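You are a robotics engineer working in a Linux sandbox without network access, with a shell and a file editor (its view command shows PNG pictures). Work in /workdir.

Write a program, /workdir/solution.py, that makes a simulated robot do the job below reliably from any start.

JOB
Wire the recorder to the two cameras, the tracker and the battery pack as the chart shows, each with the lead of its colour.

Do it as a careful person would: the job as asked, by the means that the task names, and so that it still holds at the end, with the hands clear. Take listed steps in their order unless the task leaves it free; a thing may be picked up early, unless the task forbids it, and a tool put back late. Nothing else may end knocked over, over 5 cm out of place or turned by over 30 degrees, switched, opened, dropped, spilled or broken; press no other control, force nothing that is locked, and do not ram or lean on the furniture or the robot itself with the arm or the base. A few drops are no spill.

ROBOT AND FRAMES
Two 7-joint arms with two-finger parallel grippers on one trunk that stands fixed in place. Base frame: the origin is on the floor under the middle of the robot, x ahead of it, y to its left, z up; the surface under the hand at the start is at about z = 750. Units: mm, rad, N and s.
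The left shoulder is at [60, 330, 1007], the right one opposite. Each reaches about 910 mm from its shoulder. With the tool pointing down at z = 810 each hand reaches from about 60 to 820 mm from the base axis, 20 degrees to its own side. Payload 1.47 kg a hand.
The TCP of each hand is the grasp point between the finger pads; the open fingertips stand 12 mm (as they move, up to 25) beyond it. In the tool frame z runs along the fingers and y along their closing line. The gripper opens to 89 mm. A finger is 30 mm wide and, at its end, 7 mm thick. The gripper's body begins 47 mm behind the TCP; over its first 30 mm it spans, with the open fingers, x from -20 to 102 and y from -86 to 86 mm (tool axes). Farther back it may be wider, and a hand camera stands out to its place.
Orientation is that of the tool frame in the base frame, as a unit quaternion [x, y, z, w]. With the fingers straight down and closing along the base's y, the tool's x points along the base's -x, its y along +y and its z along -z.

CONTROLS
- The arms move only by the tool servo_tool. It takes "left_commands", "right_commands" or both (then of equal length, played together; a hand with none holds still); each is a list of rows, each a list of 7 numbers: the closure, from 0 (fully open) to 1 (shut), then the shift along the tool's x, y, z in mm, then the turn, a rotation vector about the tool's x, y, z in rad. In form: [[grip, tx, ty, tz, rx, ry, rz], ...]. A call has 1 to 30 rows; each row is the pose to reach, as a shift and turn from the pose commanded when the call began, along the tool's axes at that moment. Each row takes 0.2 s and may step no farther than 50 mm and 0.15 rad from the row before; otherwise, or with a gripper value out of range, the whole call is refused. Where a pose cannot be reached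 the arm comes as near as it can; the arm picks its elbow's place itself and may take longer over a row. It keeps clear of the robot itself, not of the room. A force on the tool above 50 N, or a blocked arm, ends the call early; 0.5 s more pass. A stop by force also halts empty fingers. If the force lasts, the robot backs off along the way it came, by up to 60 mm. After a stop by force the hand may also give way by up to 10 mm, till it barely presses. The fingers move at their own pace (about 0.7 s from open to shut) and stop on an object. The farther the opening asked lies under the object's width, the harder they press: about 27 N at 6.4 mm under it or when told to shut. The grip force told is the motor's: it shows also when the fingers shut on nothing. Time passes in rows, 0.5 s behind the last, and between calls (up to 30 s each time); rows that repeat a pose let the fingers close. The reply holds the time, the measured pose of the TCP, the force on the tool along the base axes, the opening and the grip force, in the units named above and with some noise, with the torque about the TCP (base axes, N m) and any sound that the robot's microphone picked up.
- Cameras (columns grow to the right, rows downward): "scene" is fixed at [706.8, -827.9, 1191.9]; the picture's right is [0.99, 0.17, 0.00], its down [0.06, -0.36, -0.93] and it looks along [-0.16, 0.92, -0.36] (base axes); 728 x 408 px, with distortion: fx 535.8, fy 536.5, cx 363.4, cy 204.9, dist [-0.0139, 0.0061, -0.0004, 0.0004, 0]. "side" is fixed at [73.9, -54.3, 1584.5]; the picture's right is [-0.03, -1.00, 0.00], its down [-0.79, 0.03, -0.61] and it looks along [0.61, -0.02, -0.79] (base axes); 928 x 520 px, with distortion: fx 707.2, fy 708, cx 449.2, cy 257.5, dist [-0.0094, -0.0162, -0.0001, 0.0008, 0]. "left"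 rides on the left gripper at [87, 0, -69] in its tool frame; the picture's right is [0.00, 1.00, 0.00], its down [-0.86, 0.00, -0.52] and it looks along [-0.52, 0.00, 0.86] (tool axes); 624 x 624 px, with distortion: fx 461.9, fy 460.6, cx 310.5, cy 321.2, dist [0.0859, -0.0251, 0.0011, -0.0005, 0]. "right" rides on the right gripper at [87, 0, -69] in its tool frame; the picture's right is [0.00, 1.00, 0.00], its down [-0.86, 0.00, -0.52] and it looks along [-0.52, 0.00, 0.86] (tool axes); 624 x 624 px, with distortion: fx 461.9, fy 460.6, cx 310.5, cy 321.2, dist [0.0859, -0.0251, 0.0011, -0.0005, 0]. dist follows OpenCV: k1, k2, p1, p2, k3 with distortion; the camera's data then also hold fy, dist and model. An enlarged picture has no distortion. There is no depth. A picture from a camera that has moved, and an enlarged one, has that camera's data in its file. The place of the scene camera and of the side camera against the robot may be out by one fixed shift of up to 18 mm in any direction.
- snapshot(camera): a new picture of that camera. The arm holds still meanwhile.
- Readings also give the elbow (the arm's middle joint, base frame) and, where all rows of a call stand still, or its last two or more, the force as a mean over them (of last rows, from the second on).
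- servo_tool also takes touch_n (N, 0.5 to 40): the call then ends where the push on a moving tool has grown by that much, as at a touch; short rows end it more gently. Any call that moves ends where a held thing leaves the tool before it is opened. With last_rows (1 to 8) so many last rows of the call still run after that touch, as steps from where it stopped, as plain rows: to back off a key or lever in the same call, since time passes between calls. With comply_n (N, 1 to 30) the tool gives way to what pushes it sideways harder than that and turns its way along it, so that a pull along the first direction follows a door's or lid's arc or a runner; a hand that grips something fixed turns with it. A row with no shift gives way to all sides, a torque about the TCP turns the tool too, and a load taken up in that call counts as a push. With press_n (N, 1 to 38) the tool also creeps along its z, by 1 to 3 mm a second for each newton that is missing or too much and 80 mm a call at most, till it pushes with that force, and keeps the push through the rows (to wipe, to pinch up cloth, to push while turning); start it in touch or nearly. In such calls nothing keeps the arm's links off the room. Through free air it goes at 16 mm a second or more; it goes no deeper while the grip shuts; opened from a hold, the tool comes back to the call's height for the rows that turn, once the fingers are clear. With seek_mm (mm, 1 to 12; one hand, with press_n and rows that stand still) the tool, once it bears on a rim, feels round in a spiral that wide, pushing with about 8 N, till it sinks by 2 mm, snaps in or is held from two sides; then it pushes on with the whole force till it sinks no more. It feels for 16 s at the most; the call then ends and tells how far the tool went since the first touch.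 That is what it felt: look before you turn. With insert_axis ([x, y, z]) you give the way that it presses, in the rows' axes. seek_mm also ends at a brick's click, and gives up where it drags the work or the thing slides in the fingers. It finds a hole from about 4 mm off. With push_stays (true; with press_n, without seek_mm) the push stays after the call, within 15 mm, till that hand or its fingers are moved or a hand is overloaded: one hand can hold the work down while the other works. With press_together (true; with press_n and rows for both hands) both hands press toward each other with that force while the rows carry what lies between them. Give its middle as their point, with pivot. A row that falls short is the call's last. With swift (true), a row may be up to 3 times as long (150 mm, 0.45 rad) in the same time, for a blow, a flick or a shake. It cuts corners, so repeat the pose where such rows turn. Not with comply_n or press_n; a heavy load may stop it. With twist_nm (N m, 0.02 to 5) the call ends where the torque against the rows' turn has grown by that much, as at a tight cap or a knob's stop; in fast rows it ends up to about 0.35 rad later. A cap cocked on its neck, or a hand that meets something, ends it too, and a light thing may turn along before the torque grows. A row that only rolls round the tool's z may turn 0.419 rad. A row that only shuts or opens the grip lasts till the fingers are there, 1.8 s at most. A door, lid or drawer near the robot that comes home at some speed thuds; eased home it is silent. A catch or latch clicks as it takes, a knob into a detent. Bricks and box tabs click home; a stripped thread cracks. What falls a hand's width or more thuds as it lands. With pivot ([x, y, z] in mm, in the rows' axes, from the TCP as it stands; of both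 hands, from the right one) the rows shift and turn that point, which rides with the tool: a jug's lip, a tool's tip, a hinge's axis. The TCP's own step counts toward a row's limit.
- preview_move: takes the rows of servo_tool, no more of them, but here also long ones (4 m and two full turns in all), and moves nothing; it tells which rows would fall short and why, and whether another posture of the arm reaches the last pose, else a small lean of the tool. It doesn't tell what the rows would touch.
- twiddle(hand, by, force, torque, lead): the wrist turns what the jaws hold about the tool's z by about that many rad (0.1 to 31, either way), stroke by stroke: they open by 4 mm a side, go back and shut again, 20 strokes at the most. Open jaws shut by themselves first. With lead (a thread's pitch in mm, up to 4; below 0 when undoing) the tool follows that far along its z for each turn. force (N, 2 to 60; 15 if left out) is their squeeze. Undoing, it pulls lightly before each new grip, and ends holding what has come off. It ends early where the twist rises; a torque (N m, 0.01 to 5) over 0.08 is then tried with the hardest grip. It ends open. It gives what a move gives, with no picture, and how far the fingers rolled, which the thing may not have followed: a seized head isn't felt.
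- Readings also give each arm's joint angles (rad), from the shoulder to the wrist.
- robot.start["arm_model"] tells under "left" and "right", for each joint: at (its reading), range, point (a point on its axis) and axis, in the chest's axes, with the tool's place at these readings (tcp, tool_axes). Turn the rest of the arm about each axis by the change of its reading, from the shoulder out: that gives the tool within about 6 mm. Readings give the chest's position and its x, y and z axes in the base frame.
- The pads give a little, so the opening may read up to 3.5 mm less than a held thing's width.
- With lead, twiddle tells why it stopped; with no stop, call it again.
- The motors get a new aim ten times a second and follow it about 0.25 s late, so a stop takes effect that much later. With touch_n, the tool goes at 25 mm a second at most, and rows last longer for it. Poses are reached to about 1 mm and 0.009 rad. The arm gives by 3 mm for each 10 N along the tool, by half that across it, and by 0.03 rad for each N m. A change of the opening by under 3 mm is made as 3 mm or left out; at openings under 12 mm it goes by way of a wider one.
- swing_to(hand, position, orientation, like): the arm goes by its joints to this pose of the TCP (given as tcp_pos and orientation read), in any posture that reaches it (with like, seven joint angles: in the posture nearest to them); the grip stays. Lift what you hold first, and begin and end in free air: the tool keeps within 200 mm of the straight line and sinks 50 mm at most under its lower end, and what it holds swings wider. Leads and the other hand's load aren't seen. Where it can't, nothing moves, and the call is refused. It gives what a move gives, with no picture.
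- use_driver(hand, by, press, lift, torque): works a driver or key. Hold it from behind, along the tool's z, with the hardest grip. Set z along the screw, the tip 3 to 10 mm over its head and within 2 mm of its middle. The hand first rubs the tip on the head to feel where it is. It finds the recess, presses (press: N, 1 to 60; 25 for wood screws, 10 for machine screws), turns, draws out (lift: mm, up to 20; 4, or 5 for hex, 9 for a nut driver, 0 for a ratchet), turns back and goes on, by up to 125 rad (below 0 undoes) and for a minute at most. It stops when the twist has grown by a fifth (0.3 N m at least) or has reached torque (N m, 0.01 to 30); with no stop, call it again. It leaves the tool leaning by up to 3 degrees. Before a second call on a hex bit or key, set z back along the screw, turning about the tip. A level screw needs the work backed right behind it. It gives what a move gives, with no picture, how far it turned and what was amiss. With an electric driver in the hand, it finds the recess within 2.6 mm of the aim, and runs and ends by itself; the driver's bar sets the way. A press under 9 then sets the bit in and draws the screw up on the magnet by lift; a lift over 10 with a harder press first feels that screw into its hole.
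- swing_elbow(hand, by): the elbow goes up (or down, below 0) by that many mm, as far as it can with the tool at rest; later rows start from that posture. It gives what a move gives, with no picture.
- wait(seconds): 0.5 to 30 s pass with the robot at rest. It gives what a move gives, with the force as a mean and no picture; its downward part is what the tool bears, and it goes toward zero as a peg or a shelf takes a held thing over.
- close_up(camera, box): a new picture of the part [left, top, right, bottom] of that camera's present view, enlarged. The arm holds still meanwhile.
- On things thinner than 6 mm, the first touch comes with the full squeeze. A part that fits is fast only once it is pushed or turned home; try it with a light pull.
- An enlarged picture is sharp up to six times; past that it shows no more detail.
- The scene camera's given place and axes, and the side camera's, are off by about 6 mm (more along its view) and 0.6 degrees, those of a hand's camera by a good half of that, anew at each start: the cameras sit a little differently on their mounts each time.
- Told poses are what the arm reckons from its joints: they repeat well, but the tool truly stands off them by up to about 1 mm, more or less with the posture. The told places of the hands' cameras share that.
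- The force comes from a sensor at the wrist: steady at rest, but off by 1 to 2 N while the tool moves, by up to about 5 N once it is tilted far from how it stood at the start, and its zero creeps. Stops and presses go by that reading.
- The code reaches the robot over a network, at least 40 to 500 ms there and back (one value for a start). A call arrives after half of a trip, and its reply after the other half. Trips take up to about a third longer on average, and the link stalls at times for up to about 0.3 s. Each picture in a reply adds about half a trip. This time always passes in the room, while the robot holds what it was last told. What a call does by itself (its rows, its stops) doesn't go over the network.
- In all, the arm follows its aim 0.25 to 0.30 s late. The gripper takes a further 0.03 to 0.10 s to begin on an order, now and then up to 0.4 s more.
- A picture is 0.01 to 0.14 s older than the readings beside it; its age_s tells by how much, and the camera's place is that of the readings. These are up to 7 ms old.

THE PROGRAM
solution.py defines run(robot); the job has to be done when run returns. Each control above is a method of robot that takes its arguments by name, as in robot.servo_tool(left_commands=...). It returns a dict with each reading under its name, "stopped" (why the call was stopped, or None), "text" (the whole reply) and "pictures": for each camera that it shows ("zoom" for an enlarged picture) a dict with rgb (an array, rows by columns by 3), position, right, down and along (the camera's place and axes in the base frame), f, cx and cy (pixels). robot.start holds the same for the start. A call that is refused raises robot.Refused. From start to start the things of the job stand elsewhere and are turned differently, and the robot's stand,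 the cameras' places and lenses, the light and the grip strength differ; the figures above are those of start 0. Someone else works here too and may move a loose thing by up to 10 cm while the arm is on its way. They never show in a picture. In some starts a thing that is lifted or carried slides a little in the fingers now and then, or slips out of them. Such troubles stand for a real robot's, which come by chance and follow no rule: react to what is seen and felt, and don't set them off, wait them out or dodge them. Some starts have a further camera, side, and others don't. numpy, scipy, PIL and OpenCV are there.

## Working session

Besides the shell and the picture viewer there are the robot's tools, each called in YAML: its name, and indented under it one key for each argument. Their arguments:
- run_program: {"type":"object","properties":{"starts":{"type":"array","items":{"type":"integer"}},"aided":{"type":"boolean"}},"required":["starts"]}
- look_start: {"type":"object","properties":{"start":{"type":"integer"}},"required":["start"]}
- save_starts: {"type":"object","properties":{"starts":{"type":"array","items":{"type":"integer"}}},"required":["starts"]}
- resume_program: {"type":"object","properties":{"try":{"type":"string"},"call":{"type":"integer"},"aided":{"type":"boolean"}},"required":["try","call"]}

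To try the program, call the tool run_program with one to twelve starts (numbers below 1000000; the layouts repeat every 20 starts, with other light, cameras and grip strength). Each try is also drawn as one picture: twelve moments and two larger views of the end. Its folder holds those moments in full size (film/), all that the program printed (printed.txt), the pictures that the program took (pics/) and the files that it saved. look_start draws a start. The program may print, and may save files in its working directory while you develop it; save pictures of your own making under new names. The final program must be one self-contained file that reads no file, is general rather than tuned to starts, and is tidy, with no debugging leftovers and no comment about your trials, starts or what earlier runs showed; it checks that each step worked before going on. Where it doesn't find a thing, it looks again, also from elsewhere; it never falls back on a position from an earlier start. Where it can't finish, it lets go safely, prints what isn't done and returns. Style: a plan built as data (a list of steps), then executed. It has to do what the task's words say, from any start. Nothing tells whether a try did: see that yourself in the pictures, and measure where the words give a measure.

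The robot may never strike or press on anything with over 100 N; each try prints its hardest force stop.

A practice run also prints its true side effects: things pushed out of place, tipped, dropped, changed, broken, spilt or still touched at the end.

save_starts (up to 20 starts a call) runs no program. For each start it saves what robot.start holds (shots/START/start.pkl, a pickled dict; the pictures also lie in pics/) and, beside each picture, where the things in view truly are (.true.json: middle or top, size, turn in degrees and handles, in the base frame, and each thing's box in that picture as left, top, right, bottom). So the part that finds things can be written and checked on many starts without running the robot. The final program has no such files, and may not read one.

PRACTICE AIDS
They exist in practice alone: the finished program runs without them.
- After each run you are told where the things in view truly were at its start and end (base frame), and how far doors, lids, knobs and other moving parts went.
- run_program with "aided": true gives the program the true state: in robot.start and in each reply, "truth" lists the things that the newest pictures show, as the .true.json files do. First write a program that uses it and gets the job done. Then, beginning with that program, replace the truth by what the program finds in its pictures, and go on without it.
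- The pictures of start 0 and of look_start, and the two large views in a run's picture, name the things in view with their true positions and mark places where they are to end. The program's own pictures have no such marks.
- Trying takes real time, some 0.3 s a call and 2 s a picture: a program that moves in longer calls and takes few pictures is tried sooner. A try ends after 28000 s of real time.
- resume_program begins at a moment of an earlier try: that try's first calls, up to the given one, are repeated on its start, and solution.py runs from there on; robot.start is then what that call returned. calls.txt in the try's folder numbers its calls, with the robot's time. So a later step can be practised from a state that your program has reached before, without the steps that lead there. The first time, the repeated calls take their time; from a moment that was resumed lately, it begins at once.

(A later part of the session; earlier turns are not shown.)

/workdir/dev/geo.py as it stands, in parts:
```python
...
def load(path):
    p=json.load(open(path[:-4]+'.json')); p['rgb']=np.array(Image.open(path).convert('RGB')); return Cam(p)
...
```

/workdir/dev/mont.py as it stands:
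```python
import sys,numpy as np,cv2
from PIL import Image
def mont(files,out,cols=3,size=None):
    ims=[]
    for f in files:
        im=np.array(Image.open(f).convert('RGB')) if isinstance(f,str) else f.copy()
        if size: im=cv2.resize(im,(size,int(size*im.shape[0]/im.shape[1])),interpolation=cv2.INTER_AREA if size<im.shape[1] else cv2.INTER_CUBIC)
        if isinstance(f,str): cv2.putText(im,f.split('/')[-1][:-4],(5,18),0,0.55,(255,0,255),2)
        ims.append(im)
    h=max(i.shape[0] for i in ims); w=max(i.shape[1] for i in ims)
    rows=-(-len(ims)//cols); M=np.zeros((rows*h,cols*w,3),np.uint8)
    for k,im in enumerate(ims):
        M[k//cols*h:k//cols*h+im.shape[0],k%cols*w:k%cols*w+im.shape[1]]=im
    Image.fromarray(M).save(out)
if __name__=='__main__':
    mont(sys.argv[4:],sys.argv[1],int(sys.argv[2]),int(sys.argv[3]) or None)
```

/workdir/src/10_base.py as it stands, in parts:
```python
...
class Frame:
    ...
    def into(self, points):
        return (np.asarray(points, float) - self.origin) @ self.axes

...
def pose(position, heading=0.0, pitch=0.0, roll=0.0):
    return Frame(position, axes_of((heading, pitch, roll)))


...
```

```bash
cd /workdir; cat src/80_job.py
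```

```text
# ---------------------------------------------------------------- whole leads, and the plan

Step = namedtuple("Step", "text action args", defaults=[()])
TOW_HEIGHT, TOW_SPAN = 210, 310
HANGING_HEIGHT = 440
MOST_PLANS = 25
MOST_PLANS = 5  #dev


class Job:
    def __init__(self, robot):
        self.arms = Arms(robot)
        self.bench = Bench(self.arms)
        self.fingers = Fingers(self.arms, self.bench)
        self.setbacks = dict.fromkeys(COLOURS, 0)
        self.colour = None

    # ---- making a lead ready

    def lies_well(self, colour):
        """Whether a lead lies stretched out behind the rail, each plug at the end that its socket is at."""
        plugs = self.bench.leads[colour].plugs
        return [plug.kind for plug in plugs] == self.bench.kinds(colour) \
            and plugs[1].middle[0] - plugs[0].middle[0] > 200 and plugs[0].middle[0] < 200 \
            and all(plug.middle[1] > DEVICE_DEPTH and turn_between(plug.heading, heading) < 75
                    for plug, heading in zip(plugs, (180, 0)))

    def grips_on(self, colour):
        """The ways to take one of a lead's loose plugs, as (cost, hand, plug, backwards), best first."""
        bench, chooser = self.bench, self.bench.chooser()
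        empty, ways = bench.empty_sockets(colour), []
        for plug, socket, hand in itertools.product(bench.leads[colour].plugs, empty, HANDS):
            right_end = socket is bench.wiring[colour][1]
            backwards = right_end or hand == "right" and len(empty) == 1
            if plug.kind is socket.kind and (hand == "right" or not right_end):
                grasp = chooser.for_plug(hand, plug, backwards)
                ways += [(grasp.cost, hand, plug, backwards)] if grasp else []
        return sorted(ways, key=lambda way: way[0])

    def first_grasp(self, colour):
        plugs = self.bench.leads[colour].plugs
        return self.bench.chooser().for_plug("left", plugs[0], False) if self.lies_well(colour) else None

    def drag_cable(self, colour, plug):
        """Pinch a cable near a plug that can't be gripped, or near its end that can't be seen, and draw it clear."""
        arms, bench = self.arms, self.bench
        cable = bench.table.cable(colour)
        if not len(cable):
            raise Trouble(f"the {colour} lead is nowhere to be seen")
        known = [p.middle for p in bench.leads[colour].plugs] \
            + [(s.u, 0, 0) for s in bench.wiring[colour] if s in bench.seated] + [(225, 0, 0)]
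        end = plug.middle if plug else cable[np.linalg.norm(cable - known[0], axis=1).argmax()]
        grasps = {hand: bench.chooser().for_cable(hand, colour, end) for hand in HANDS}
        hand = min(HANDS, key=lambda hand: grasps[hand].cost + 5 * (hand == "right") if grasps[hand] else np.inf)
        if grasps[hand] is None:
            raise Trouble(f"there is no room to pinch the {colour} cable")
        place = grasps[hand].place
        arms.move({hand: place * pose(110 * UP)})
        if self.fingers.close_on(hand, grasps[hand]) and arms.width(hand) > CABLE_RADIUS:
            low, high = ((20, 125), (330, 150)) if end[1] > 0 else ((40, -90), (400, -80))
            way = np.r_[np.clip(end[:2], low, high) - end[:2], 0] + [0, 1, 0]
            way = unit(way) * np.clip(np.linalg.norm(way), 40, 90)
            for by in (15 * UP, way + 15 * UP, way + 3 * UP):
                arms.move({hand: pose(by) * place}, step=10)
        self.fingers.let_go(hand, 10)
        arms.park(hand)

    def lay_out(self):
        """Lay the lead that the hands hold along the clearest lane behind the rail."""
        arms, colour = self.arms, next(iter(self.arms.held.values())).colour
        clutter = cv2.GaussianBlur(self.bench.table.besides(colour), (0, 0), 14)
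        lane = min(range(105, 175, 5), key=lambda v: 0.0003 * v + sum(
            clutter[self.bench.table.cell(np.array([u, v]))] for u in (-10, 20, 270, 300, 330)))
        ends = {hand: (330, 0) if abs(plug.heading) > 90 else (0, 180) for hand, plug in arms.held.items()}
        for hand in ends:
            arms.rise(hand, 200)
        if len(ends) == 1:
            (hand, (u, heading)), = ends.items()
            path = [(*arms.place(hand).origin[:2], HANGING_HEIGHT)] + [
                (u - back * toward(heading)[0], lane, z) for back, z in ((270, HANGING_HEIGHT), (140, 330), (20, 210))]
            for position in path:
                arms.move({hand: self.within_reach(hand, position)}, step=20)
        else:
            arms.move({hand: self.within_reach(hand, (u, lane, 200)) for hand, (u, _) in ends.items()}, step=25)
        for hand, (u, heading) in ends.items():
            self.fingers.put_down(hand, np.array([u, lane, 0]), heading)
            arms.park(hand)

    def within_reach(self, hand, position):
        """The hand at a position, square to the rail, and leaning to its shoulder as far as its reach needs."""
        axis = toward(self.arms.inward(hand, np.array(position)) + 90)
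        for lean in range(0, 55, 5):
            place = Frame(position, Rotation.from_rotvec(lean * axis, degrees=True).as_matrix() @ axes_of((180, 0, 0)))
            if self.arms.spare_reach(hand, place) > 10:
                break
        return place

    def make_ready(self, colour):
        """See to it that a loose lead lies well, with room to grip its left plug."""
        self.colour = colour
        for _ in range(4):
            if self.first_grasp(colour):
                return
            plugs, ways = self.bench.leads[colour].plugs, self.grips_on(colour)
            if self.lies_well(colour) or not ways:
                self.drag_cable(colour, plugs[0] if plugs else None)
            else:
                self.fingers.take(*ways[0][1:])
                self.lay_out()
            self.bench.survey()
        raise Trouble(f"the {colour} lead could not be laid clear")

    # ---- taking a lead to its sockets

    def take_first(self, colour):
        self.fingers.take("left", self.bench.leads[colour].plugs[0], False)

    def tow_goal(self, colour, far):
        """A clear spot in the right hand's reach that the far plug can be drawn to, and the way there."""
        table = self.bench.table
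        clutter = cv2.GaussianBlur(table.besides(colour), (0, 0), 14)
        options = []
        for heading, length in itertools.product(range(160, 215, 5), range(20, 320, 10)):
            spot = far + length * toward(heading)
            hand = spot + TOW_SPAN * toward(heading)
            short = -self.arms.spare_reach("right", pose(spot * [1, 1, 0] + 30 * UP))
            options.append((600 * clutter[table.cell(spot)] + max(0, short + 10) + 2 * max(0, 105 - spot[1])
                            + 0.5 * max(0, -50 - hand[0]) + 0.3 * max(0, 40 - hand[1]) + 0.02 * length
                            + 0.1 * abs(heading - 180), heading, length))
        _, heading, length = min(options)
        return far + length * toward(heading), heading

    def take_second(self, colour):
        """With the left hand, draw the lead's far plug to a clear spot; there the right hand takes it."""
        arms, plug = self.arms, self.bench.leads[colour].plugs[1]
        for _ in range(3):
            spot, heading = self.tow_goal(colour, plug.middle)
            LOG('TOW', plug.middle, spot, heading)  #dev
            for point in (plug.middle, spot):
                place = pose((point + TOW_SPAN * toward(heading)) * [1, 1, 0] + TOW_HEIGHT * UP, heading)
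                arms.move({"left": arms.drawn_in("left", place)}, step=20)
            drawn = plug.at(pose(spot, heading + 180) * pose((BODY / 2, 0, 0)))
            plug, grasp = self.bench.look_at_plug("right", drawn, True)
            if grasp and grasp.cost < 15:
                break
        self.fingers.take("right", plug, True)

    def carry(self, colour):
        """Lift the lead over the rail and bend it so that both noses point at the sockets."""
        arms, socket = self.arms, self.bench.wiring[colour][0]
        left, right = (arms.place(hand).origin for hand in HANDS)
        heading = heading_of(left - right)
        high = (right + 30 * toward(arms.inward("right", right))) * [1, 1, 0] + 220 * UP
        u = min(socket.u, 100)
        for goals in [(pose(high + 310 * toward(heading), heading), pose(high, heading)),
                      (pose((u - 35, -70, 220), 180), pose((u + 275, -70, 220), 180)),
                      (pose((u, -70, 160), 90), pose((u + 240, -70, 160), 270)),
                      (pose((0, 0, 55)) * self.fingers.place_at("left", socket, 28),
                       pose((socket.u + 240, -60, 120), 270))]:
            arms.move(dict(zip(HANDS, goals)), step=25, turn=6)

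    def finish_lead(self, colour):
        """Plug in the loose end of a lead whose other end is home."""
        arms, bench = self.arms, self.bench
        self.colour = colour
        socket, = bench.empty_sockets(colour)
        for _ in range(4):
            ways = self.grips_on(colour)
            if ways:
                _, hand, plug, backwards = ways[0]
                self.fingers.take(hand, plug, backwards)
                arms.rise(hand, 130)
                arms.move({hand: pose((0, 0, 75)) * self.fingers.place_at(hand, socket, 28)}, step=25)
                self.fingers.plug_in(hand, socket)
                return
            self.drag_cable(colour, next(iter(bench.leads[colour].plugs), None))
            bench.survey()
        raise Trouble(f"the loose {colour} plug could not be taken")

    # ---- after trouble

    def clear_hands(self):
        """Put down whatever the hands hold, where it can be taken again, and park them."""
        arms = self.arms
        arms.rest()
        for hand in HANDS:
            if not arms.holds(hand):
                if arms.closure[hand] == 1:
                    self.fingers.let_go(hand)
                arms.park(hand)
        for hand, plug in list(arms.held.items()):
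            empty = self.bench.empty_sockets(plug.colour)
            if len(empty) == 1:
                arms.rise(hand, 110)
                self.fingers.put_before(hand, empty[0])
                arms.park(hand)
        if arms.held:
            self.lay_out()

    def let_go_gently(self):
        """As a last resort: lower what is held until something is touched, open the hands and lift them."""
        arms = self.arms
        for hand in list(arms.held):
            with contextlib.suppress(Trouble, arms.robot.Refused):
                place = arms.place(hand)
                arms.try_move({hand: pose((FINGER_END + 3 - place.origin[2]) * UP) * place}, step=10, touch_n=4)
        for hand in HANDS:
            with contextlib.suppress(Trouble, arms.robot.Refused):
                self.fingers.let_go(hand, 10)
                arms.park(hand)

    def recover(self):
        if self.colour:
            self.setbacks[self.colour] += 1
        if self.bench.rail_found:
            try:
                self.clear_hands()
            except (Trouble, self.arms.robot.Refused):
                LOG('RECOVERY FAILED', _sys.exc_info()[1])  #dev
                self.let_go_gently()

    # ---- the plans

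    def order(self):
        """The unfinished leads: first those that lie on top, have room around their plug and are near the rail."""
        bench, efforts, order = self.bench, {}, []
        for colour, lead in bench.leads.items():
            grasp = self.first_grasp(colour)
            efforts[colour] = 25 * self.setbacks[colour] - 30 * (len(bench.empty_sockets(colour)) == 1) \
                + (grasp.cost + 0.15 * lead.plugs[1].middle[1] if grasp else 55)
        LOG('EFFORT', efforts)  #dev

        def burden(colour):
            covered = sum(mm for other, mm in bench.leads[colour].covers.items() if other not in order)
            return efforts[colour] + 60 * (covered > 3) + 2 * covered

        for _ in efforts:
            order.append(min((colour for colour in efforts if colour not in order), key=burden))
        return order

    def looking_plan(self):
        bench = self.bench
        return [Step("find the rail", bench.find_rail)] * (not bench.rail_found) \
            + [Step("read the chart", bench.read_chart)] * (not bench.wiring) \
            + [Step("look over the table", bench.survey)]

    def wiring_plan(self):
        steps = []
        for colour in self.order():
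            if len(self.bench.empty_sockets(colour)) == 1:
                steps.append(Step(f"plug in the loose {colour} end", self.finish_lead, [colour]))
            else:
                steps += [Step(f"lay the {colour} lead ready", self.make_ready, [colour]),
                          Step("take its left plug", self.take_first, [colour]),
                          Step("take its right plug", self.take_second, [colour]),
                          Step("carry it over the rail", self.carry, [colour])]
                steps += [Step(f"plug it into the {socket.name} socket", self.fingers.plug_in, [hand, socket])
                          for hand, socket in zip(HANDS, self.bench.wiring[colour])]
            steps.append(Step("check the sockets and look over the table", self.bench.survey))
        return steps


def execute(plan):
    for step in plan:
        print(step.text)
        LOG('STEP', step.text)  #dev
        step.action(*step.args)


def run(robot):
    job = Job(robot)
    for _ in range(MOST_PLANS):
        try:
            execute(job.looking_plan())
            execute(job.wiring_plan())
            print("All four leads are plugged in.")
            return
        except (Trouble, robot.Refused) as trouble:
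            print(f"Planning anew: {trouble}.")
            LOG('TROUBLE', trouble)  #dev
            job.recover()
    print("Not done. Still empty:", ", ".join(socket.name for socket in SOCKETS if socket not in job.bench.seated))
```

```bash
cd /workdir; cat src/20_rail.py; ls runs; ls runs/013* ; ls dev
```

```text
# ---------------------------------------------------------------- finding the rail

def rail_patterns(points):
    """What the rail looks like from above: weights for 'not wood', 'dark' and 'dark on top'."""
    u, v = points[..., 0], points[..., 1]
    tops = [(u > a) & (u < b) & (v > 0) & (v < DEVICE_DEPTH) for a, b in DEVICE_SPANS]
    devices = np.any(tops, axis=0)
    margin = (u > -50) & (u < 500) & (v > -25) & (v < DEVICE_DEPTH + 25) & ~devices
    dome = np.hypot(u, v - 32) < 13
    return [devices - 0.7 * margin,
            1.0 * (tops[2] | tops[4]) + 0.5 * (tops[1] | tops[3]) - 0.6 * margin,
            4.0 * dome - 2.5 * (tops[0] & ~dome)]


def rail_evidence(view, area, step):
    """Maps that answer to rail_patterns; zero where the view shows nothing."""
    layers, seen = [], True
    for z in (0, DEVICE_TOP):
        points = grid(*area, TABLE_Z + z, step)
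        colours, inside = view.sample(points)
        seen = seen & inside & view.past_fingers(points)
        layers.append(colours)
    whole = view.rgb[::4, ::4].reshape(-1, 3).astype(np.float32) + 10
    warmth = (whole[:, 0] - whole[:, 2]) / whole.sum(1)
    wood = np.median(whole[warmth > np.percentile(warmth, 75)], axis=0)
    cold = [np.clip(1.4 - 1.6 * (c[..., 0] - c[..., 2]) / (c.sum(-1) + 30) * wood.sum() / (wood[0] - wood[2]), 0, 1)
            * np.clip(2 - c.sum(-1) / wood.sum(), 0.5, 1) for c in layers]
    dark = [np.clip(1.5 - 1.8 * c.sum(-1) / wood.sum(), 0, 1) for c in layers]
    return [(layer - 0.5) * seen for layer in (np.minimum(*cold), np.minimum(*dark), dark[1])]


def guess_rail(views, step=3.0, reach=285):
    """The rail's frame, to about a centimetre, from pictures that look down on the table."""
    area = ((-150, 1200), (-850, 850))
    maps = np.sum([rail_evidence(view, area, step) for view in views], axis=0).astype(np.float32)
    window = grid((-reach, reach + 1), (-reach, reach + 1), 0, step)
    middle = np.array([225.0, DEVICE_DEPTH / 2, 0])

    def trial(yaw):
        patterns = rail_patterns(pose((0, 0, 0), yaw).into(window) + middle)
        score = sum(cv2.matchTemplate(layer, pattern.astype(np.float32), cv2.TM_CCORR)
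                    for layer, pattern in zip(maps, patterns))
        _, best, _, (col, row) = cv2.minMaxLoc(score)
        return best, yaw, (area[0][0] + reach + col * step, area[1][0] + reach + row * step, TABLE_Z)

    rough = max(trial(yaw) for yaw in np.arange(-180, 180, 4.0))[1]
    _, yaw, centre = max(trial(yaw) for yaw in rough + np.arange(-3, 3.1, 0.5))
    return pose(pose(centre, yaw).out(-middle), yaw)


FACE_SCALE = 5


def socket_pattern(socket):
    """A socket seen square on: a dark hole with a thin bright rim in the device's face."""
    half = np.array(socket.kind.hole) / 2
    count = np.round((half + 3) * FACE_SCALE)
    x, y = np.meshgrid(*[np.arange(-n, n + 1) / FACE_SCALE for n in count])
    if socket.kind is BARREL:
        out = np.hypot(x, y) - half[0]
    else:
        out = np.maximum(abs(x) - half[0], abs(y) - half[1])
    shade = np.clip(out * FACE_SCALE + 0.5, 0, 1) \
        - (1 - socket.shade) * np.clip((out - 0.75) * FACE_SCALE + 0.5, 0, 1)
    return cv2.GaussianBlur(shade.astype(np.float32), (0, 0), 0.3 * FACE_SCALE)


def socket_scores(view, socket, radius):
    """How well the socket fits at each shift within the radius, or None if it is out of sight."""
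    line = view.frame.origin - [socket.u, 0, SOCKET_Z]
    if np.linalg.norm(line) > 330 or -line[1] < 0.35 * np.linalg.norm(line):
        return None
    pattern = socket_pattern(socket)
    rows, cols = [n // 2 + radius * FACE_SCALE for n in pattern.shape]
    du, dz = np.meshgrid(np.arange(-cols, cols + 1) / FACE_SCALE, np.arange(-rows, rows + 1) / FACE_SCALE)
    face, inside = view.sample(np.stack([socket.u + du, 0 * du, SOCKET_Z + dz], -1))
    if inside.mean() < 0.9:
        return None
    return cv2.matchTemplate(face.mean(-1), pattern, cv2.TM_CCOEFF_NORMED)


def sight_sockets(view, radius):
    """The sockets that a view shows, as (view, socket, pixel); they must agree on one shift."""
    scores = {s: socket_scores(view, s, radius) for s in SOCKETS}
    scores = {s: score for s, score in scores.items() if score is not None}
    if not scores:
        return []
    slack = 3 * FACE_SCALE
    joint = sum(np.clip(ndimage.maximum_filter(score, slack), 0, 1) ** 3 for score in scores.values())
    near = ndimage.maximum_filter(joint == joint.max(), 2 * slack)
    near[[0, -1], :] = near[:, [0, -1]] = False
    found = []
    for socket, score in scores.items():
        row, col = np.unravel_index(np.where(near, score, -1).argmax(), score.shape)
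        lines = score[row, col - 1:col + 2], score[row - 1:row + 2, col]
        if score[row, col] < 0.75 or any(b <= max(a, c) for a, b, c in lines):
            continue
        fine = [(a - c) / (2 * (a - 2 * b + c)) for a, b, c in lines]
        du, dz = (np.array([col, row]) + fine) / FACE_SCALE - radius
        found.append((view, socket, view.project([socket.u + du, 0, SOCKET_Z + dz])))
    return found


def adjust(rail, sightings):
    """The rail's frame and each hand camera's mounting error that best explain the sightings."""
    spread = np.array([20, 20, 1.0, 4] + [3, 3, 6, 0.4, 0.4, 0.4] * 2)

    def unpack(x):
        return rail * pose((x[0], x[1], x[2] + TABLE_Z - rail.origin[2]), x[3]), dict(zip(HANDS, (x[4:10], x[10:])))

    def misfit(x):
        frame, mounts = unpack(x)
        errors = [view.project(frame.out([socket.u, 0, SOCKET_Z]), view.told.nudged(mounts[view.hand])) - pixel
                  for view, socket, pixel in sightings]
        return np.r_[np.ravel(errors) / 0.6, x / spread]

    fit = least_squares(misfit, np.zeros(16), loss="soft_l1", f_scale=2.0)
    return *unpack(fit.x), float(np.median(abs(fit.fun[:-16]))) * 0.6


002_start0
003_start0
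004_start0
005_start0
006_start0
007_start12
007_start8
008_start12
008_start8
009_start3
009_start4
009_start7
009_start8
010_start3
010_start8
011_start3
011_start8
012_start0
012_start12
013_start0
013_start12
runs/013_start0:
cal.pkl
calls.txt
film.png
log.txt
printed.txt
solution.py

runs/013_start12:
cal.pkl
calls.txt
film.png
log.txt
printed.txt
solution.py
build.sh
dbg.py
geo.py
kin.py
lg.sh
lib0.py
lint.py
m1.py
m2.py
m3.py
m4.py
m5.py
mont.py
off.py
pr.sh
sub.py
t1.py
t2.py
t3.py
t4.py
t5.py
t6.py
t7.py
x_survey.py
```

View /workdir/start0/pics/000_side.png

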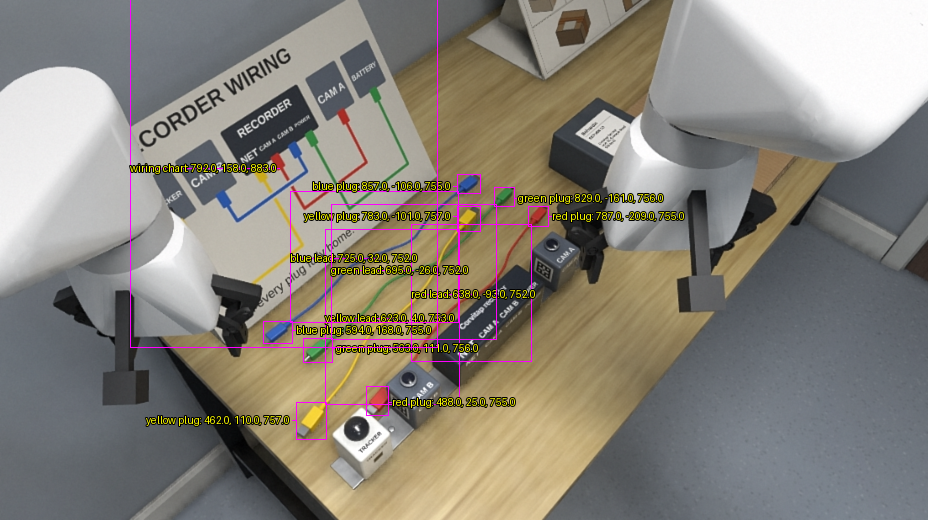

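```bash
cd /workdir; grep -E '^(STEP|TROUBLE|GRIP|SLIDE|END|TOW|GRASP|RECOV|EFFORT)' runs/013_start0/log.txt | cut -c1-170; echo; grep -E '^(STEP|TROUBLE|GRIP|SLIDE|END|TOW|GRASP|RECOV|EFFORT)' runs/013_start12/log.txt | cut -c1-170; cat dev/kin.py | head -60
```

```text
STEP find the rail
STEP read the chart
STEP look over the table
EFFORT {'red': 55, 'green': np.float64(18.761041914939806), 'blue': np.float64(28.216637812764493), 'yellow': np.float64(24.20741558144011)}
STEP lay the yellow lead ready
STEP take its left plug
GRASP [ -8.2  107.88  27.27] [-167.6   -0.     4. ] 27 -3.572449038793396
GRIP left network 16.3 [ 20.41   0.   -20.88] -0.5813272528782588 0.257593718470595
STEP take its right plug
TOW [357.94 183.14   7.  ] [235.78 138.68   7.  ] 200
TOW [241.47 169.67   7.  ] [206.83 149.67   7.  ] 210
GRASP [191.31 143.46  25.9 ] [-151.04   -0.      0.  ] 27 -8.1
GRIP right network 16.0 [-20.02  -0.   -19.3 ] 0.8900253047165639 0.14478398862759265
STEP carry it over the rail
STEP plug it into the tracker socket
SLIDE left [ 3.58  0.   -3.57] -1.635215587599142 0.14234971281989348
END True True [-0.08 16.22 33.04] [ 0.85  3.96 -1.1 ]
STEP plug it into the recorder NET socket
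SLIDE right [ 0.45 -0.    0.22] 1.9132638128253507 0.12181486031237886
END True True [165.22  13.17  34.57] [ 0.21  8.13 -4.8 ]
STEP check the sockets and look over the table
STEP lay the green lead ready
STEP take its left plug
GRASP [ 59.92 176.97  25.9 ] [179.53  -0.     0.  ] 24 -7.199999999999999
GRIP left barrel 13.1 [ 19.97   0.   -19.89] -0.7808171469160363 0.2611086093488141
STEP take its right plug
TOW [434.05 172.71   6.5 ] [298.82 136.48   6.5 ] 195
GRASP [294.88 136.58  25.9 ] [-167.04   -0.      0.  ] 24 -7.199999999999999
GRIP right barrel 13.1 [-19.42   0.   -19.41] 2.0282453369896083 0.11477092767887272
STEP carry it over the rail
STEP plug it into the recorder POWER socket
SLIDE left [ 2.89  0.   -3.99] -5.014983225965627 0.11288718891117022
END True True [285.49  12.27  33.06] [-2.69  2.54  0.6 ]
STEP plug it into the battery socket
SLIDE right [ 0.25 -0.   -0.14] 0.18878160544198247 0.1061870153154411
END True True [450.7   11.23  35.95] [ 3.75  8.27 -2.9 ]
STEP check the sockets and look over the table
STEP lay the blue lead ready
STEP take its left plug
GRASP [ 40.4  238.57  25.9 ] [178.89  -0.     0.  ] 20 -6.0
GRIP left USB-C 14.1 [ 19.99   0.   -20.89] -0.6135103369103825 0.24495028193774931
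STEP take its right plug
TOW [415.2  232.17   5.5 ] [236.66 167.18   5.5 ] 200
GRASP [229.24 163.11  25.9 ] [-162.66   -0.      0.  ] 28 -8.4
TROUBLE a hand did not get where it was sent
STEP look over the table
EFFORT {'red': 55, 'blue': 80}
STEP lay the red lead ready
GRASP [122.13  73.49  27.03] [-166.78   -0.      5.  ] 14 16.475499166020615
GRASP [125.28  75.78  26.76] [-164.74   -0.      5.  ] 14 19.62883893222158
GRASP [122.58  75.2   26.76] [-166.03   -0.      5.  ] 14 19.02401318939248
GRASP [127.12  73.63  27.03] [-164.52   -0.      5.  ] 14 18.86259479916577
TROUBLE the red lead could not be laid clear
STEP look over the table
EFFORT {'red': 80, 'blue': 80}
STEP lay the red lead ready
GRASP [122.8   75.26  26.76] [-166.09   -0.      5.  ] 14 19.062989581453696
STEP take its left plug
GRASP [ 68.46 123.59  25.9 ] [-166.36   -0.      0.  ] 28 29.6
GRIP left USB-A 17.3 [ 20.22   0.   -22.54] -0.9729567270017196 0.4150085943161143
GRASP [ 67.68 123.89  25.9 ] [-169.   -0.    0.] 28 31.6
GRIP left USB-A 17.3 [ 20.45  -0.   -23.01] -1.0136865594169056 0.423342373812184
GRASP [ 67.99 123.23  25.9 ] [-169.87   -0.      0.  ] 28 34.6
GRIP left USB-A 16.8 [ 20.25   0.   -23.01] 0.05808856490787947 0.42445072590971944
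GRASP [ 67.52 122.74  25.9 ] [-170.33   -0.      0.  ] 28 31.6
GRIP left USB-A 17.3 [ 20.19  -0.   -23.06] -0.664683256239672 0.41584319522793806
GRASP [ 67.43 121.95  25.9 ] [-171.11   -0.      0.  ] 23 34.1
GRIP left USB-A 17.3 [ 20.43  -0.   -23.24] -1.0846091460526075 0.3976204672977533
STEP take its right plug
TOW [438.49 109.52   5.  ] [358.49 109.52   5.  ] 180
GRASP [357.96 109.51  25.9 ] [178.28  -0.     0.  ] 25 -5.099999999999966
GRIP right USB-C 14.1 [-19.46   0.   -21.73] 1.8248487595771952 0.1380001182204263
STEP carry it over the rail
STEP plug it into the recorder CAM A socket
SLIDE left [ 2.01  0.   -4.67] -7.218902712703546 0.1171803779594903
END False False [203.98  -2.12  34.12] [ 0.21 -0.78 -0.1 ]
END False False [205.11  -1.41  33.82] [-0.14  0.28  0.  ]
END False False [204.57  -1.47  36.15] [-0.42 -0.    0.1 ]
END False False [207.16  -0.07  35.42] [ 0.14 -0.28 -0.2 ]
END False False [203.98  -1.41  34.42] [ 0.35 -0.21  0.4 ]
END False False [204.99  -0.76  31.05] [-0.07 -0.49 -0.4 ]
END False False [205.05  -1.56  37.92] [-0.07 -0.07 -0.3 ]
END False False [206.38  -1.13  33.02] [-0.14 -0.28 -0.1 ]
END False False [203.06  -1.34  32.42] [-0.28 -0.28  0.2 ]
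END False False [207.38  -2.12  36.52] [ 0.14  0.14 -0.4 ]
END False False [203.98  -1.56  36.22] [ 0.14 -0.14 -0.3 ]
GRASP [207.45 -53.94  25.9 ] [116.79  -0.     0.  ] 28 -8.4
GRIP left USB-A 16.8 [ 19.91   0.   -20.46] -1.0969166034162214 0.3186367100684732
SLIDE left [ 0.18  0.   -2.56] -8.013739988850759 0.11851552059926845
END True True [204.91   8.63  34.35] [-0.99  2.55 -1.6 ]
STEP plug it into the camera A socket
SLIDE right [-0.7  -0.   -0.65] -2.6049510092709234 0.09791724072513708
END True True [365.57   7.62  35.54] [ 1.77  8.13 -2.6 ]
STEP check the sockets and look over the table
STEP lay the blue lead ready
GRASP [ 15.55 130.47  25.9 ] [-179.95   -0.      0.  ] 25 -7.5
GRIP left USB-C 14.1 [ 19.94  -0.   -20.88] -0.741224848234828 0.2614612185685609
TROUBLE a hand did not get where it was sent
RECOVERY FAILED a hand did not get where it was sent
STEP look over the table
EFFORT {'blue': 105}
STEP lay the blue lead ready
TROUBLE the blue plug is not where it was
STEP look over the table
EFFORT {'blue': 130}
STEP lay the blue lead ready
TROUBLE the blue plug is not where it was

STEP find the rail
STEP read the chart
STEP look over the table
EFFORT {'red': 55, 'green': 55, 'blue': np.float64(28.362388201996254), 'yellow': np.float64(19.366253393258567)}
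STEP lay the yellow lead ready
STEP take its left plug
GRASP [-21.14 165.56  25.9 ] [-177.27   -0.      0.  ] 27 -8.1
GRIP left network 16.1 [ 19.92   0.   -18.92] -1.3641165288810906 0.24818424885057538
STEP take its right plug
TOW [355.2  183.11   7.  ] [258.61 157.23   7.  ] 195
GRASP [255.25 156.19  25.9 ] [-166.74   -0.      0.  ] 27 -8.1
GRIP right network 16.1 [-20.28   0.   -18.71] 0.7930043429683769 0.12922981957543292
STEP carry it over the rail
STEP plug it into the tracker socket
SLIDE left [ 3.48  0.   -2.95] -0.26945036165375785 0.11896841813254701
END True True [-0.08 15.29 33.51] [-0.15  2.97 -3.3 ]
STEP plug it into the recorder NET socket
SLIDE right [ 0.18 -0.   -0.04] 0.29423216341202524 0.11053527912732879
END True True [165.54  15.46  36.01] [ 0.12  8.06 -0.8 ]
STEP check the sockets and look over the table
STEP lay the blue lead ready
STEP take its left plug
GRASP [ 10.48 241.77  25.9 ] [178.95  -0.     0.  ] 20 -6.0
GRIP left USB-C 14.1 [ 19.65   0.   -21.31] -1.4175366039422552 0.15027370586266858
STEP take its right plug
TOW [388.04 235.21   5.5 ] [233.97 163.37   5.5 ] 205
GRASP [228.9  160.27  25.9 ] [-156.72   -0.      0.  ] 28 -8.4
TROUBLE a hand did not get where it was sent
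STEP look over the table
EFFORT {'red': 55, 'green': 55, 'blue': 80}
STEP lay the red lead ready
GRASP [188.58  85.86  27.03] [-163.76   -0.      5.  ] 14 18.884068135282632
GRASP [190.01  86.47  27.03] [-164.55   -0.      5.  ] 14 19.1586084926432
GRASP [189.5   86.17  27.03] [-164.31   -0.      5.  ] 14 18.989033898819997
GRASP [186.14  86.06  27.03] [-162.89   -0.      5.  ] 14 18.336562885945142
TROUBLE the red lead could not be laid clear
STEP look over the table
EFFORT {'red': 80, 'green': 55, 'blue': 80}
STEP lay the red lead ready
GRASP [190.02  86.05  27.03] [-163.69   -0.      5.  ] 14 19.017105117464236
GRASP [186.39  85.63  27.03] [-163.03   -0.      5.  ] 14 18.334789047984753
GRASP [186.35  86.09  27.03] [-163.2   -0.     5. ] 14 18.34039091020348
GRASP [185.42  86.06  27.03] [-163.39   -0.      5.  ] 14 18.14686722703582
TROUBLE the red lead could not be laid clear
STEP look over the table
EFFORT {'red': 105, 'green': 55, 'blue': 80}
STEP lay the blue lead ready
GRASP [ 17.81 139.56  25.9 ] [179.98  -0.     0.  ] 25 -7.5
GRIP left USB-C 14.1 [ 19.94   0.   -20.27] -1.2129519837103482 0.2645046730554175
TROUBLE a hand did not get where it was sent
STEP look over the table
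EFFORT {'red': 105, 'green': 55, 'blue': 105}
STEP lay the red lead ready
GRASP [185.64  86.2   27.03] [-163.27   -0.      5.  ] 14 18.231336808559476
GRASP [185.21  85.75  27.03] [-163.06   -0.      5.  ] 14 18.11797276008456
GRASP [186.4   85.97  27.03] [-163.5   -0.     5. ] 14 18.372596311645495
GRASP [188.21  86.22  27.03] [-163.81   -0.      5.  ] 14 18.69227013044463
TROUBLE the red lead could not be laid clear
import numpy as np
from scipy.spatial.transform import Rotation as Rot
def frame(heading, pitch=0.0, roll=0.0):
    return Rot.from_euler('ZYX', [heading, -pitch, roll], degrees=True).as_matrix() @ np.diag([-1., 1, -1])
class Kin:
    def __init__(s,m,chest):
        s.at=np.array(m['at']); s.lim=np.array(m['range']); s.pt=np.array(m['point'])+chest; s.ax=np.array(m['axis']); s.ax/=np.linalg.norm(s.ax,axis=1)[:,None]
        s.tcp=np.array(m['tcp'])+chest; s.R0=np.array(m['tool_axes']).T
    def fk(s,q):
        R=np.eye(3); t=np.zeros(3); P=[];A=[]
        Rs=Rot.from_rotvec(s.ax*(q-s.at)[:,None]).as_matrix()
        for i in range(7):
            P.append(R@s.pt[i]+t); A.append(R@s.ax[i])
            t=t+R@(s.pt[i]-Rs[i]@s.pt[i]); R=R@Rs[i]
        return R@s.tcp+t,R@s.R0,np.array(P),np.array(A)
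    def ik(s,p,R,q,it=60):
        q=np.array(q,float)
        for _ in range(it):
            p1,R1,P,A=s.fk(q)
            e=np.r_[(p-p1)/300,Rot.from_matrix(R@R1.T).as_rotvec()]
            if np.abs(e).max()<1e-4: return q
            J=np.r_[np.cross(A,p1-P).T/300,A.T]
            d=J.T@np.linalg.solve(J@J.T+1e-3*np.eye(6),e)
            q=np.clip(q+d*min(1,.3/np.abs(d).max()),s.lim[:,0],s.lim[:,1])
        return None
```

```bash
cd /workdir; cat dev/off.py; ls shots/0 shots/0/pics; python3 - <<'E'
import json,glob,numpy as np
exec(open('/workdir/src/10_base.py').read())
T=pose((399.3,24.2,750),-45)
for s in range(20):
    th={}
    for f in glob.glob(f'shots/{s}/pics/*.true.json'):
        d=json.load(open(f)); d=d['things'] if isinstance(d,dict) else d
        for t in d:
            if t['name'].endswith('plug'): th[(t['name'],tuple(np.round(t['centre'])))]=t
    out=[]
    for c in ('red','green','blue','yellow'):
        ps=sorted([(T.into(t['centre']),(t['yaw']+135)%360) for (n,_),t in th.items() if n.startswith(c)],key=lambda p:p[0][0])
        out.append(c[0]+' '+' '.join(f"({p[0]:.0f},{p[1]:.0f},{y:.0f})" for p,y in ps))
    print(s,' | '.join(out))
E
```

```text
import sys,time,glob,json,pickle,os; sys.path.insert(0,'/workdir/dev')
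from PIL import Image
exec(''.join(open(f).read() for f in sorted(glob.glob('/workdir/src/[0-8]*.py'))))
from mont import mont
np.set_printoptions(precision=2, suppress=True, linewidth=200)
TRUE=pose((399.3,24.2,750),-45)
def loadview(f,hand=None,cal=None):
    p=json.load(open(f[:-4]+'.json')); p['rgb']=np.array(Image.open(f).convert('RGB'))
    v=View(p,hand or f.split('_')[-1][:-4]); v.file=f
    if cal is None and os.path.exists(os.path.dirname(f)+'/../cal.pkl'): cal=pickle.load(open(os.path.dirname(f)+'/../cal.pkl','rb'))
    if cal: v.frame=Frame(*cal['base']).inverse()*v.told.nudged(cal['mounts'][v.hand])
    return v
def handpics(run): return [f for f in sorted(glob.glob(run+'/pics/*.png')) if f.endswith(('left.png','right.png')) and not os.path.basename(f).startswith('000')]
KINDS=dict(red=[USB_A,USB_C],blue=[USB_A,USB_C],green=[BARREL],yellow=[NET])
def overlay(v,frame,size,S=4,half=None):
    pts=[v.project(frame.out(p)) for p in plug_parts(*size)]; c=np.concatenate(pts[:2]); m=(c.min(0)+c.max(0))/2
    half=half or int((c.max(0)-c.min(0)).max()*.75); o=(m-half).round(); S=400/(2*half)
    M=np.array([[S,0,-S*o[0]],[0,S,-S*o[1]]]); im=cv2.warpAffine(v.rgb,M,(400,400),flags=cv2.INTER_CUBIC)
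    for p in pts: cv2.polylines(im,[(cv2.convexHull(((p-o)*S).astype(np.float32))*16).astype(np.int32)],True,(255,0,255),1,cv2.LINE_AA,4)
    return im
shots/0:
pics
start.pkl

shots/0/pics:
000_left.json
000_left.png
000_left.true.json
000_right.json
000_right.png
000_right.true.json
000_scene.json
000_scene.png
000_scene.true.json
000_side.json
000_side.png
000_side.true.json
0 r (62,63,187) (439,109,7) | g (54,177,179) (435,173,3) | b (36,239,179) (416,232,359) | y (-16,105,192) (360,183,9)
1 r (15,104,180) (395,102,0) | g (110,162,189) (484,201,7) | b (59,237,180) (440,237,0) | y (3,192,181) (386,210,358)
2 r (107,116,175) (481,89,0) | g (36,142,183) (409,106,344) | b (122,247,166) (493,197,4) | y (48,237,177) (423,262,19)
3 r (17,110,173) (394,63,353) | g (88,170,179) (470,167,359) | b (32,232,181) (413,237,1) | y (-26,181,183) (358,200,3)
4 r (69,79,178) (448,66,358) | g (79,174,175) (462,170,1) | b (66,230,180) (446,232,0) | y (-25,142,184) (349,192,18)
5 r (-23,111,174) (356,74,354) | g (108,87,225) (457,165,5) | b (104,231,163) (459,119,355) | y (-6,159,177) (368,176,17)
6 r (-7,100,180) (373,98,0) | g (-25,229,164) (343,152,358) | b (84,252,161) (461,210,356) | y (-21,159,164) (352,195,357)
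7 r (-15,116,174) (361,76,355) | g (74,68,191) (449,105,5) | b (52,238,183) (431,258,3) | y (32,196,184) (416,223,4)
8 r (83,122,172) (460,72,352) | g (-3,176,177) (378,159,357) | b (116,264,170) (490,194,350) | y (-21,263,170) (363,241,5)
9 r (44,60,182) (423,77,2) | g (106,158,181) (481,159,359) | b (73,225,182) (452,240,2) | y (-20,158,188) (354,194,13)
10 r (79,84,178) (459,70,358) | g (89,157,179) (470,149,359) | b (120,237,174) (496,194,354) | y (13,210,181) (396,222,358)
11 r (-23,109,176) (356,84,356) | g (39,162,180) (421,162,0) | b (107,225,204) (467,216,358) | y (-26,214,186) (353,268,4)
12 r (102,69,187) (480,112,7) | g (8,58,180) (390,58,0) | b (7,241,179) (387,235,359) | y (-28,165,183) (356,182,3)
13 r (-23,130,176) (356,106,355) | g (82,165,171) (459,104,345) | b (125,222,197) (493,204,354) | y (11,250,172) (392,194,353)
14 r (-34,63,180) (346,60,0) | g (-2,109,185) (378,143,5) | b (-14,231,184) (366,256,4) | y (-31,168,183) (353,186,3)
15 r (-6,108,176) (373,80,356) | g (93,141,187) (473,184,7) | b (93,251,177) (472,229,357) | y (-9,206,176) (374,180,356)
16 r (40,121,186) (412,95,358) | g (114,99,184) (490,150,8) | b (15,266,181) (394,271,1) | y (-33,201,181) (351,205,1)
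17 r (66,65,180) (445,65,0) | g (102,164,173) (481,118,353) | b (97,235,179) (477,231,359) | y (-29,187,181) (356,192,1)
18 r (37,111,174) (414,99,357) | g (-20,161,171) (343,88,353) | b (139,247,174) (516,208,354) | y (-27,230,175) (357,198,355)
19 r (18,94,181) (398,102,1) | g (84,145,176) (464,121,356) | b (87,245,172) (462,193,352) | y (-16,239,171) (365,179,351)
```

```bash
cd /workdir; grep -n -A14 'GRASP \[188.58' runs/013_start12/log.txt | cut -c1-230; echo ...; grep -n -A14 'GRASP \[122.8 ' runs/013_start0/log.txt | cut -c1-230
```

```text
309:GRASP [188.58  85.86  27.03] [-163.76   -0.      5.  ] 14 18.884068135282632
310-341s 196 jaws<close_on<drag_cable  | L [184.7 94.8 136.3] [-164.0 -0.1 4.8] F[0.2 0.2 0.1] w14.3/0 q[1.4 0.5] e[-245 149 376]
311-342s 197 try_move<move<close_on  | L [187.1 91.1 102.2] [-164.0 0.2 5.1] F[0.1 0.1 0.3] w14.3/0 q[1.4 0.5] e[-242 154 363]
312-346s 198 try_move<close_on<drag_cable {'touch_n': 5} | L [188.4 86.2 31.9] [-164.0 -0.1 4.8] F[-0.1 -0.2 0.3] w14.3/0 q[1.3 0.6] e[-236 162 332]
313-347s 199 try_move<close_on<drag_cable {'touch_n': 5} | L [188.7 86.1 29.5] [-164.0 -0.1 4.9] F[-0.1 0.6 1.3] w14.3/0 q[1.3 0.6] e[-235 161 331] || stopped in row 3 (left hand): the force on the tool changed by as much as was a
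314-348s 200 jaws<close_on<drag_cable  | L [188.7 86.1 29.5] [-164.0 -0.1 4.9] F[0.3 0.1 0.7] w0.0/21 q[1.3 0.6] e[-235 161 331]
315-350s 201 jaws<let_go<drag_cable  | L [188.8 86.1 29.6] [-164.0 -0.1 4.9] F[0.4 0.1 0.6] w9.9/0 q[1.3 0.6] e[-235 161 331]
316-352s 202 shift<let_go<drag_cable  | L [187.0 91.3 103.8] [-164.0 -0.1 4.8] F[0.1 0.1 0.1] w9.9/0 q[1.4 0.5] e[-243 156 361]
317-353s 203 try_move<rise<park  | L [187.1 91.8 130.3] [-164.0 -0.1 4.8] F[-0.2 0.4 0.3] w9.9/0 q[1.4 0.5] e[-243 151 370]
318-355s 204 try_move<park<drag_cable  | L [-140.3 39.3 260.6] [174.9 -0.3 -0.1] F[-0.1 0.2 0.3] w9.9/0 q[1.6 0.5] e[-520 213 426]
319-357s 205 jaws<survey<make_ready  | L [-139.9 39.5 260.8] [175.0 0.1 0.0] F[0.1 0.3 0.2] w88.4/0 q[1.6 0.5] e[-519 213 427]
320-361s 206 try_move<look_from<survey  | L [89.7 13.7 236.9] [89.8 -31.2 0.2] F[-0.1 0.3 0.3] w88.9/0 q[1.6 -1.1] e[-306 225 322]
321-362s 207 rest<look_from<survey {'seconds': 0.5} | L [90.2 13.1 236.7] [89.8 -31.0 0.3] F[0.2 0.2 0.4] w88.9/0 q[1.6 -1.1] e[-306 225 323] | R [469.7 -51.3 241.1] [-170.2 0.0 -0.1] F[-0.3 -0.0 0.1] w88.9/0 q[1.8 1.1] e[271 -407
322-208 look_from<survey<make_ready {'camera': 'left'}
323-     T r [101.8 68.9 8.0] 187 t90
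...
652:GRASP [122.8   75.26  26.76] [-166.09   -0.      5.  ] 14 19.062989581453696
653-696s 412 jaws<close_on<drag_cable  | L [120.1 84.1 136.7] [-166.2 0.1 4.9] F[0.3 0.4 -0.2] w14.4/0 q[1.2 -0.4] e[-249 -101 456]
654-697s 413 try_move<move<close_on  | L [121.5 82.9 102.0] [-166.2 0.1 4.9] F[0.4 0.2 0.1] w14.4/0 q[1.2 -0.4] e[-241 -103 446]
655-701s 414 try_move<close_on<drag_cable {'touch_n': 5} | L [122.4 75.6 31.9] [-166.0 0.0 5.1] F[-0.1 0.4 0.0] w14.4/0 q[1.0 -0.5] e[-222 -109 420]
656-702s 415 try_move<close_on<drag_cable {'touch_n': 5} | L [122.3 75.7 27.1] [-166.0 -0.1 5.1] F[-0.5 0.2 -0.2] w14.4/0 q[1.0 -0.5] e[-221 -108 419] || stopped in row 3 (left hand): the force on the tool changed by as much as wa
657-703s 416 jaws<close_on<drag_cable  | L [122.4 75.6 27.2] [-166.0 -0.1 5.1] F[0.1 0.3 -0.1] w2.4/27 q[1.0 -0.5] e[-221 -108 419]
658-704s 417 try_move<move<drag_cable  | L [123.0 75.4 41.5] [-166.0 -0.1 5.1] F[0.1 0.4 -0.2] w2.4/26 q[1.1 -0.5] e[-225 -108 425]
659-706s 418 try_move<move<drag_cable  | L [122.0 139.9 41.8] [-166.0 -0.1 5.2] F[0.1 0.1 -0.1] w2.4/27 q[1.1 -0.6] e[-210 -75 416]
660-708s 419 try_move<move<drag_cable  | L [122.6 140.0 30.1] [-166.5 0.3 4.7] F[0.5 0.2 0.2] w2.4/27 q[1.1 -0.6] e[-206 -74 410]
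661-708s 420 jaws<let_go<drag_cable  | L [122.8 139.9 30.4] [-166.5 0.3 4.7] F[0.4 0.1 0.2] w12.5/0 q[1.1 -0.6] e[-206 -74 410]
662-710s 421 shift<let_go<drag_cable  | L [121.4 145.6 105.2] [-166.5 0.2 4.7] F[0.3 -0.1 -0.2] w12.5/0 q[1.2 -0.5] e[-224 -72 437]
663-711s 422 try_move<rise<park  | L [121.3 145.7 129.8] [-166.5 0.2 4.7] F[0.2 0.4 0.1] w12.5/0 q[1.2 -0.5] e[-231 -70 445]
664-713s 423 try_move<park<drag_cable  | L [-140.4 40.0 259.6] [175.2 -0.4 -0.3] F[0.1 0.0 -0.1] w12.5/0 q[1.4 -0.8] e[-487 -212 485]
665-714s 424 jaws<survey<make_ready  | L [-140.5 40.1 259.9] [175.2 -0.1 -0.0] F[-0.0 0.3 -0.3] w88.8/0 q[1.4 -0.8] e[-485 -213 486]
666-718s 425 try_move<look_from<survey  | L [90.2 14.3 236.0] [89.8 -31.2 -0.2] F[0.7 0.1 -0.4] w88.8/0 q[1.3 -1.7] e[-334 113 491]
```

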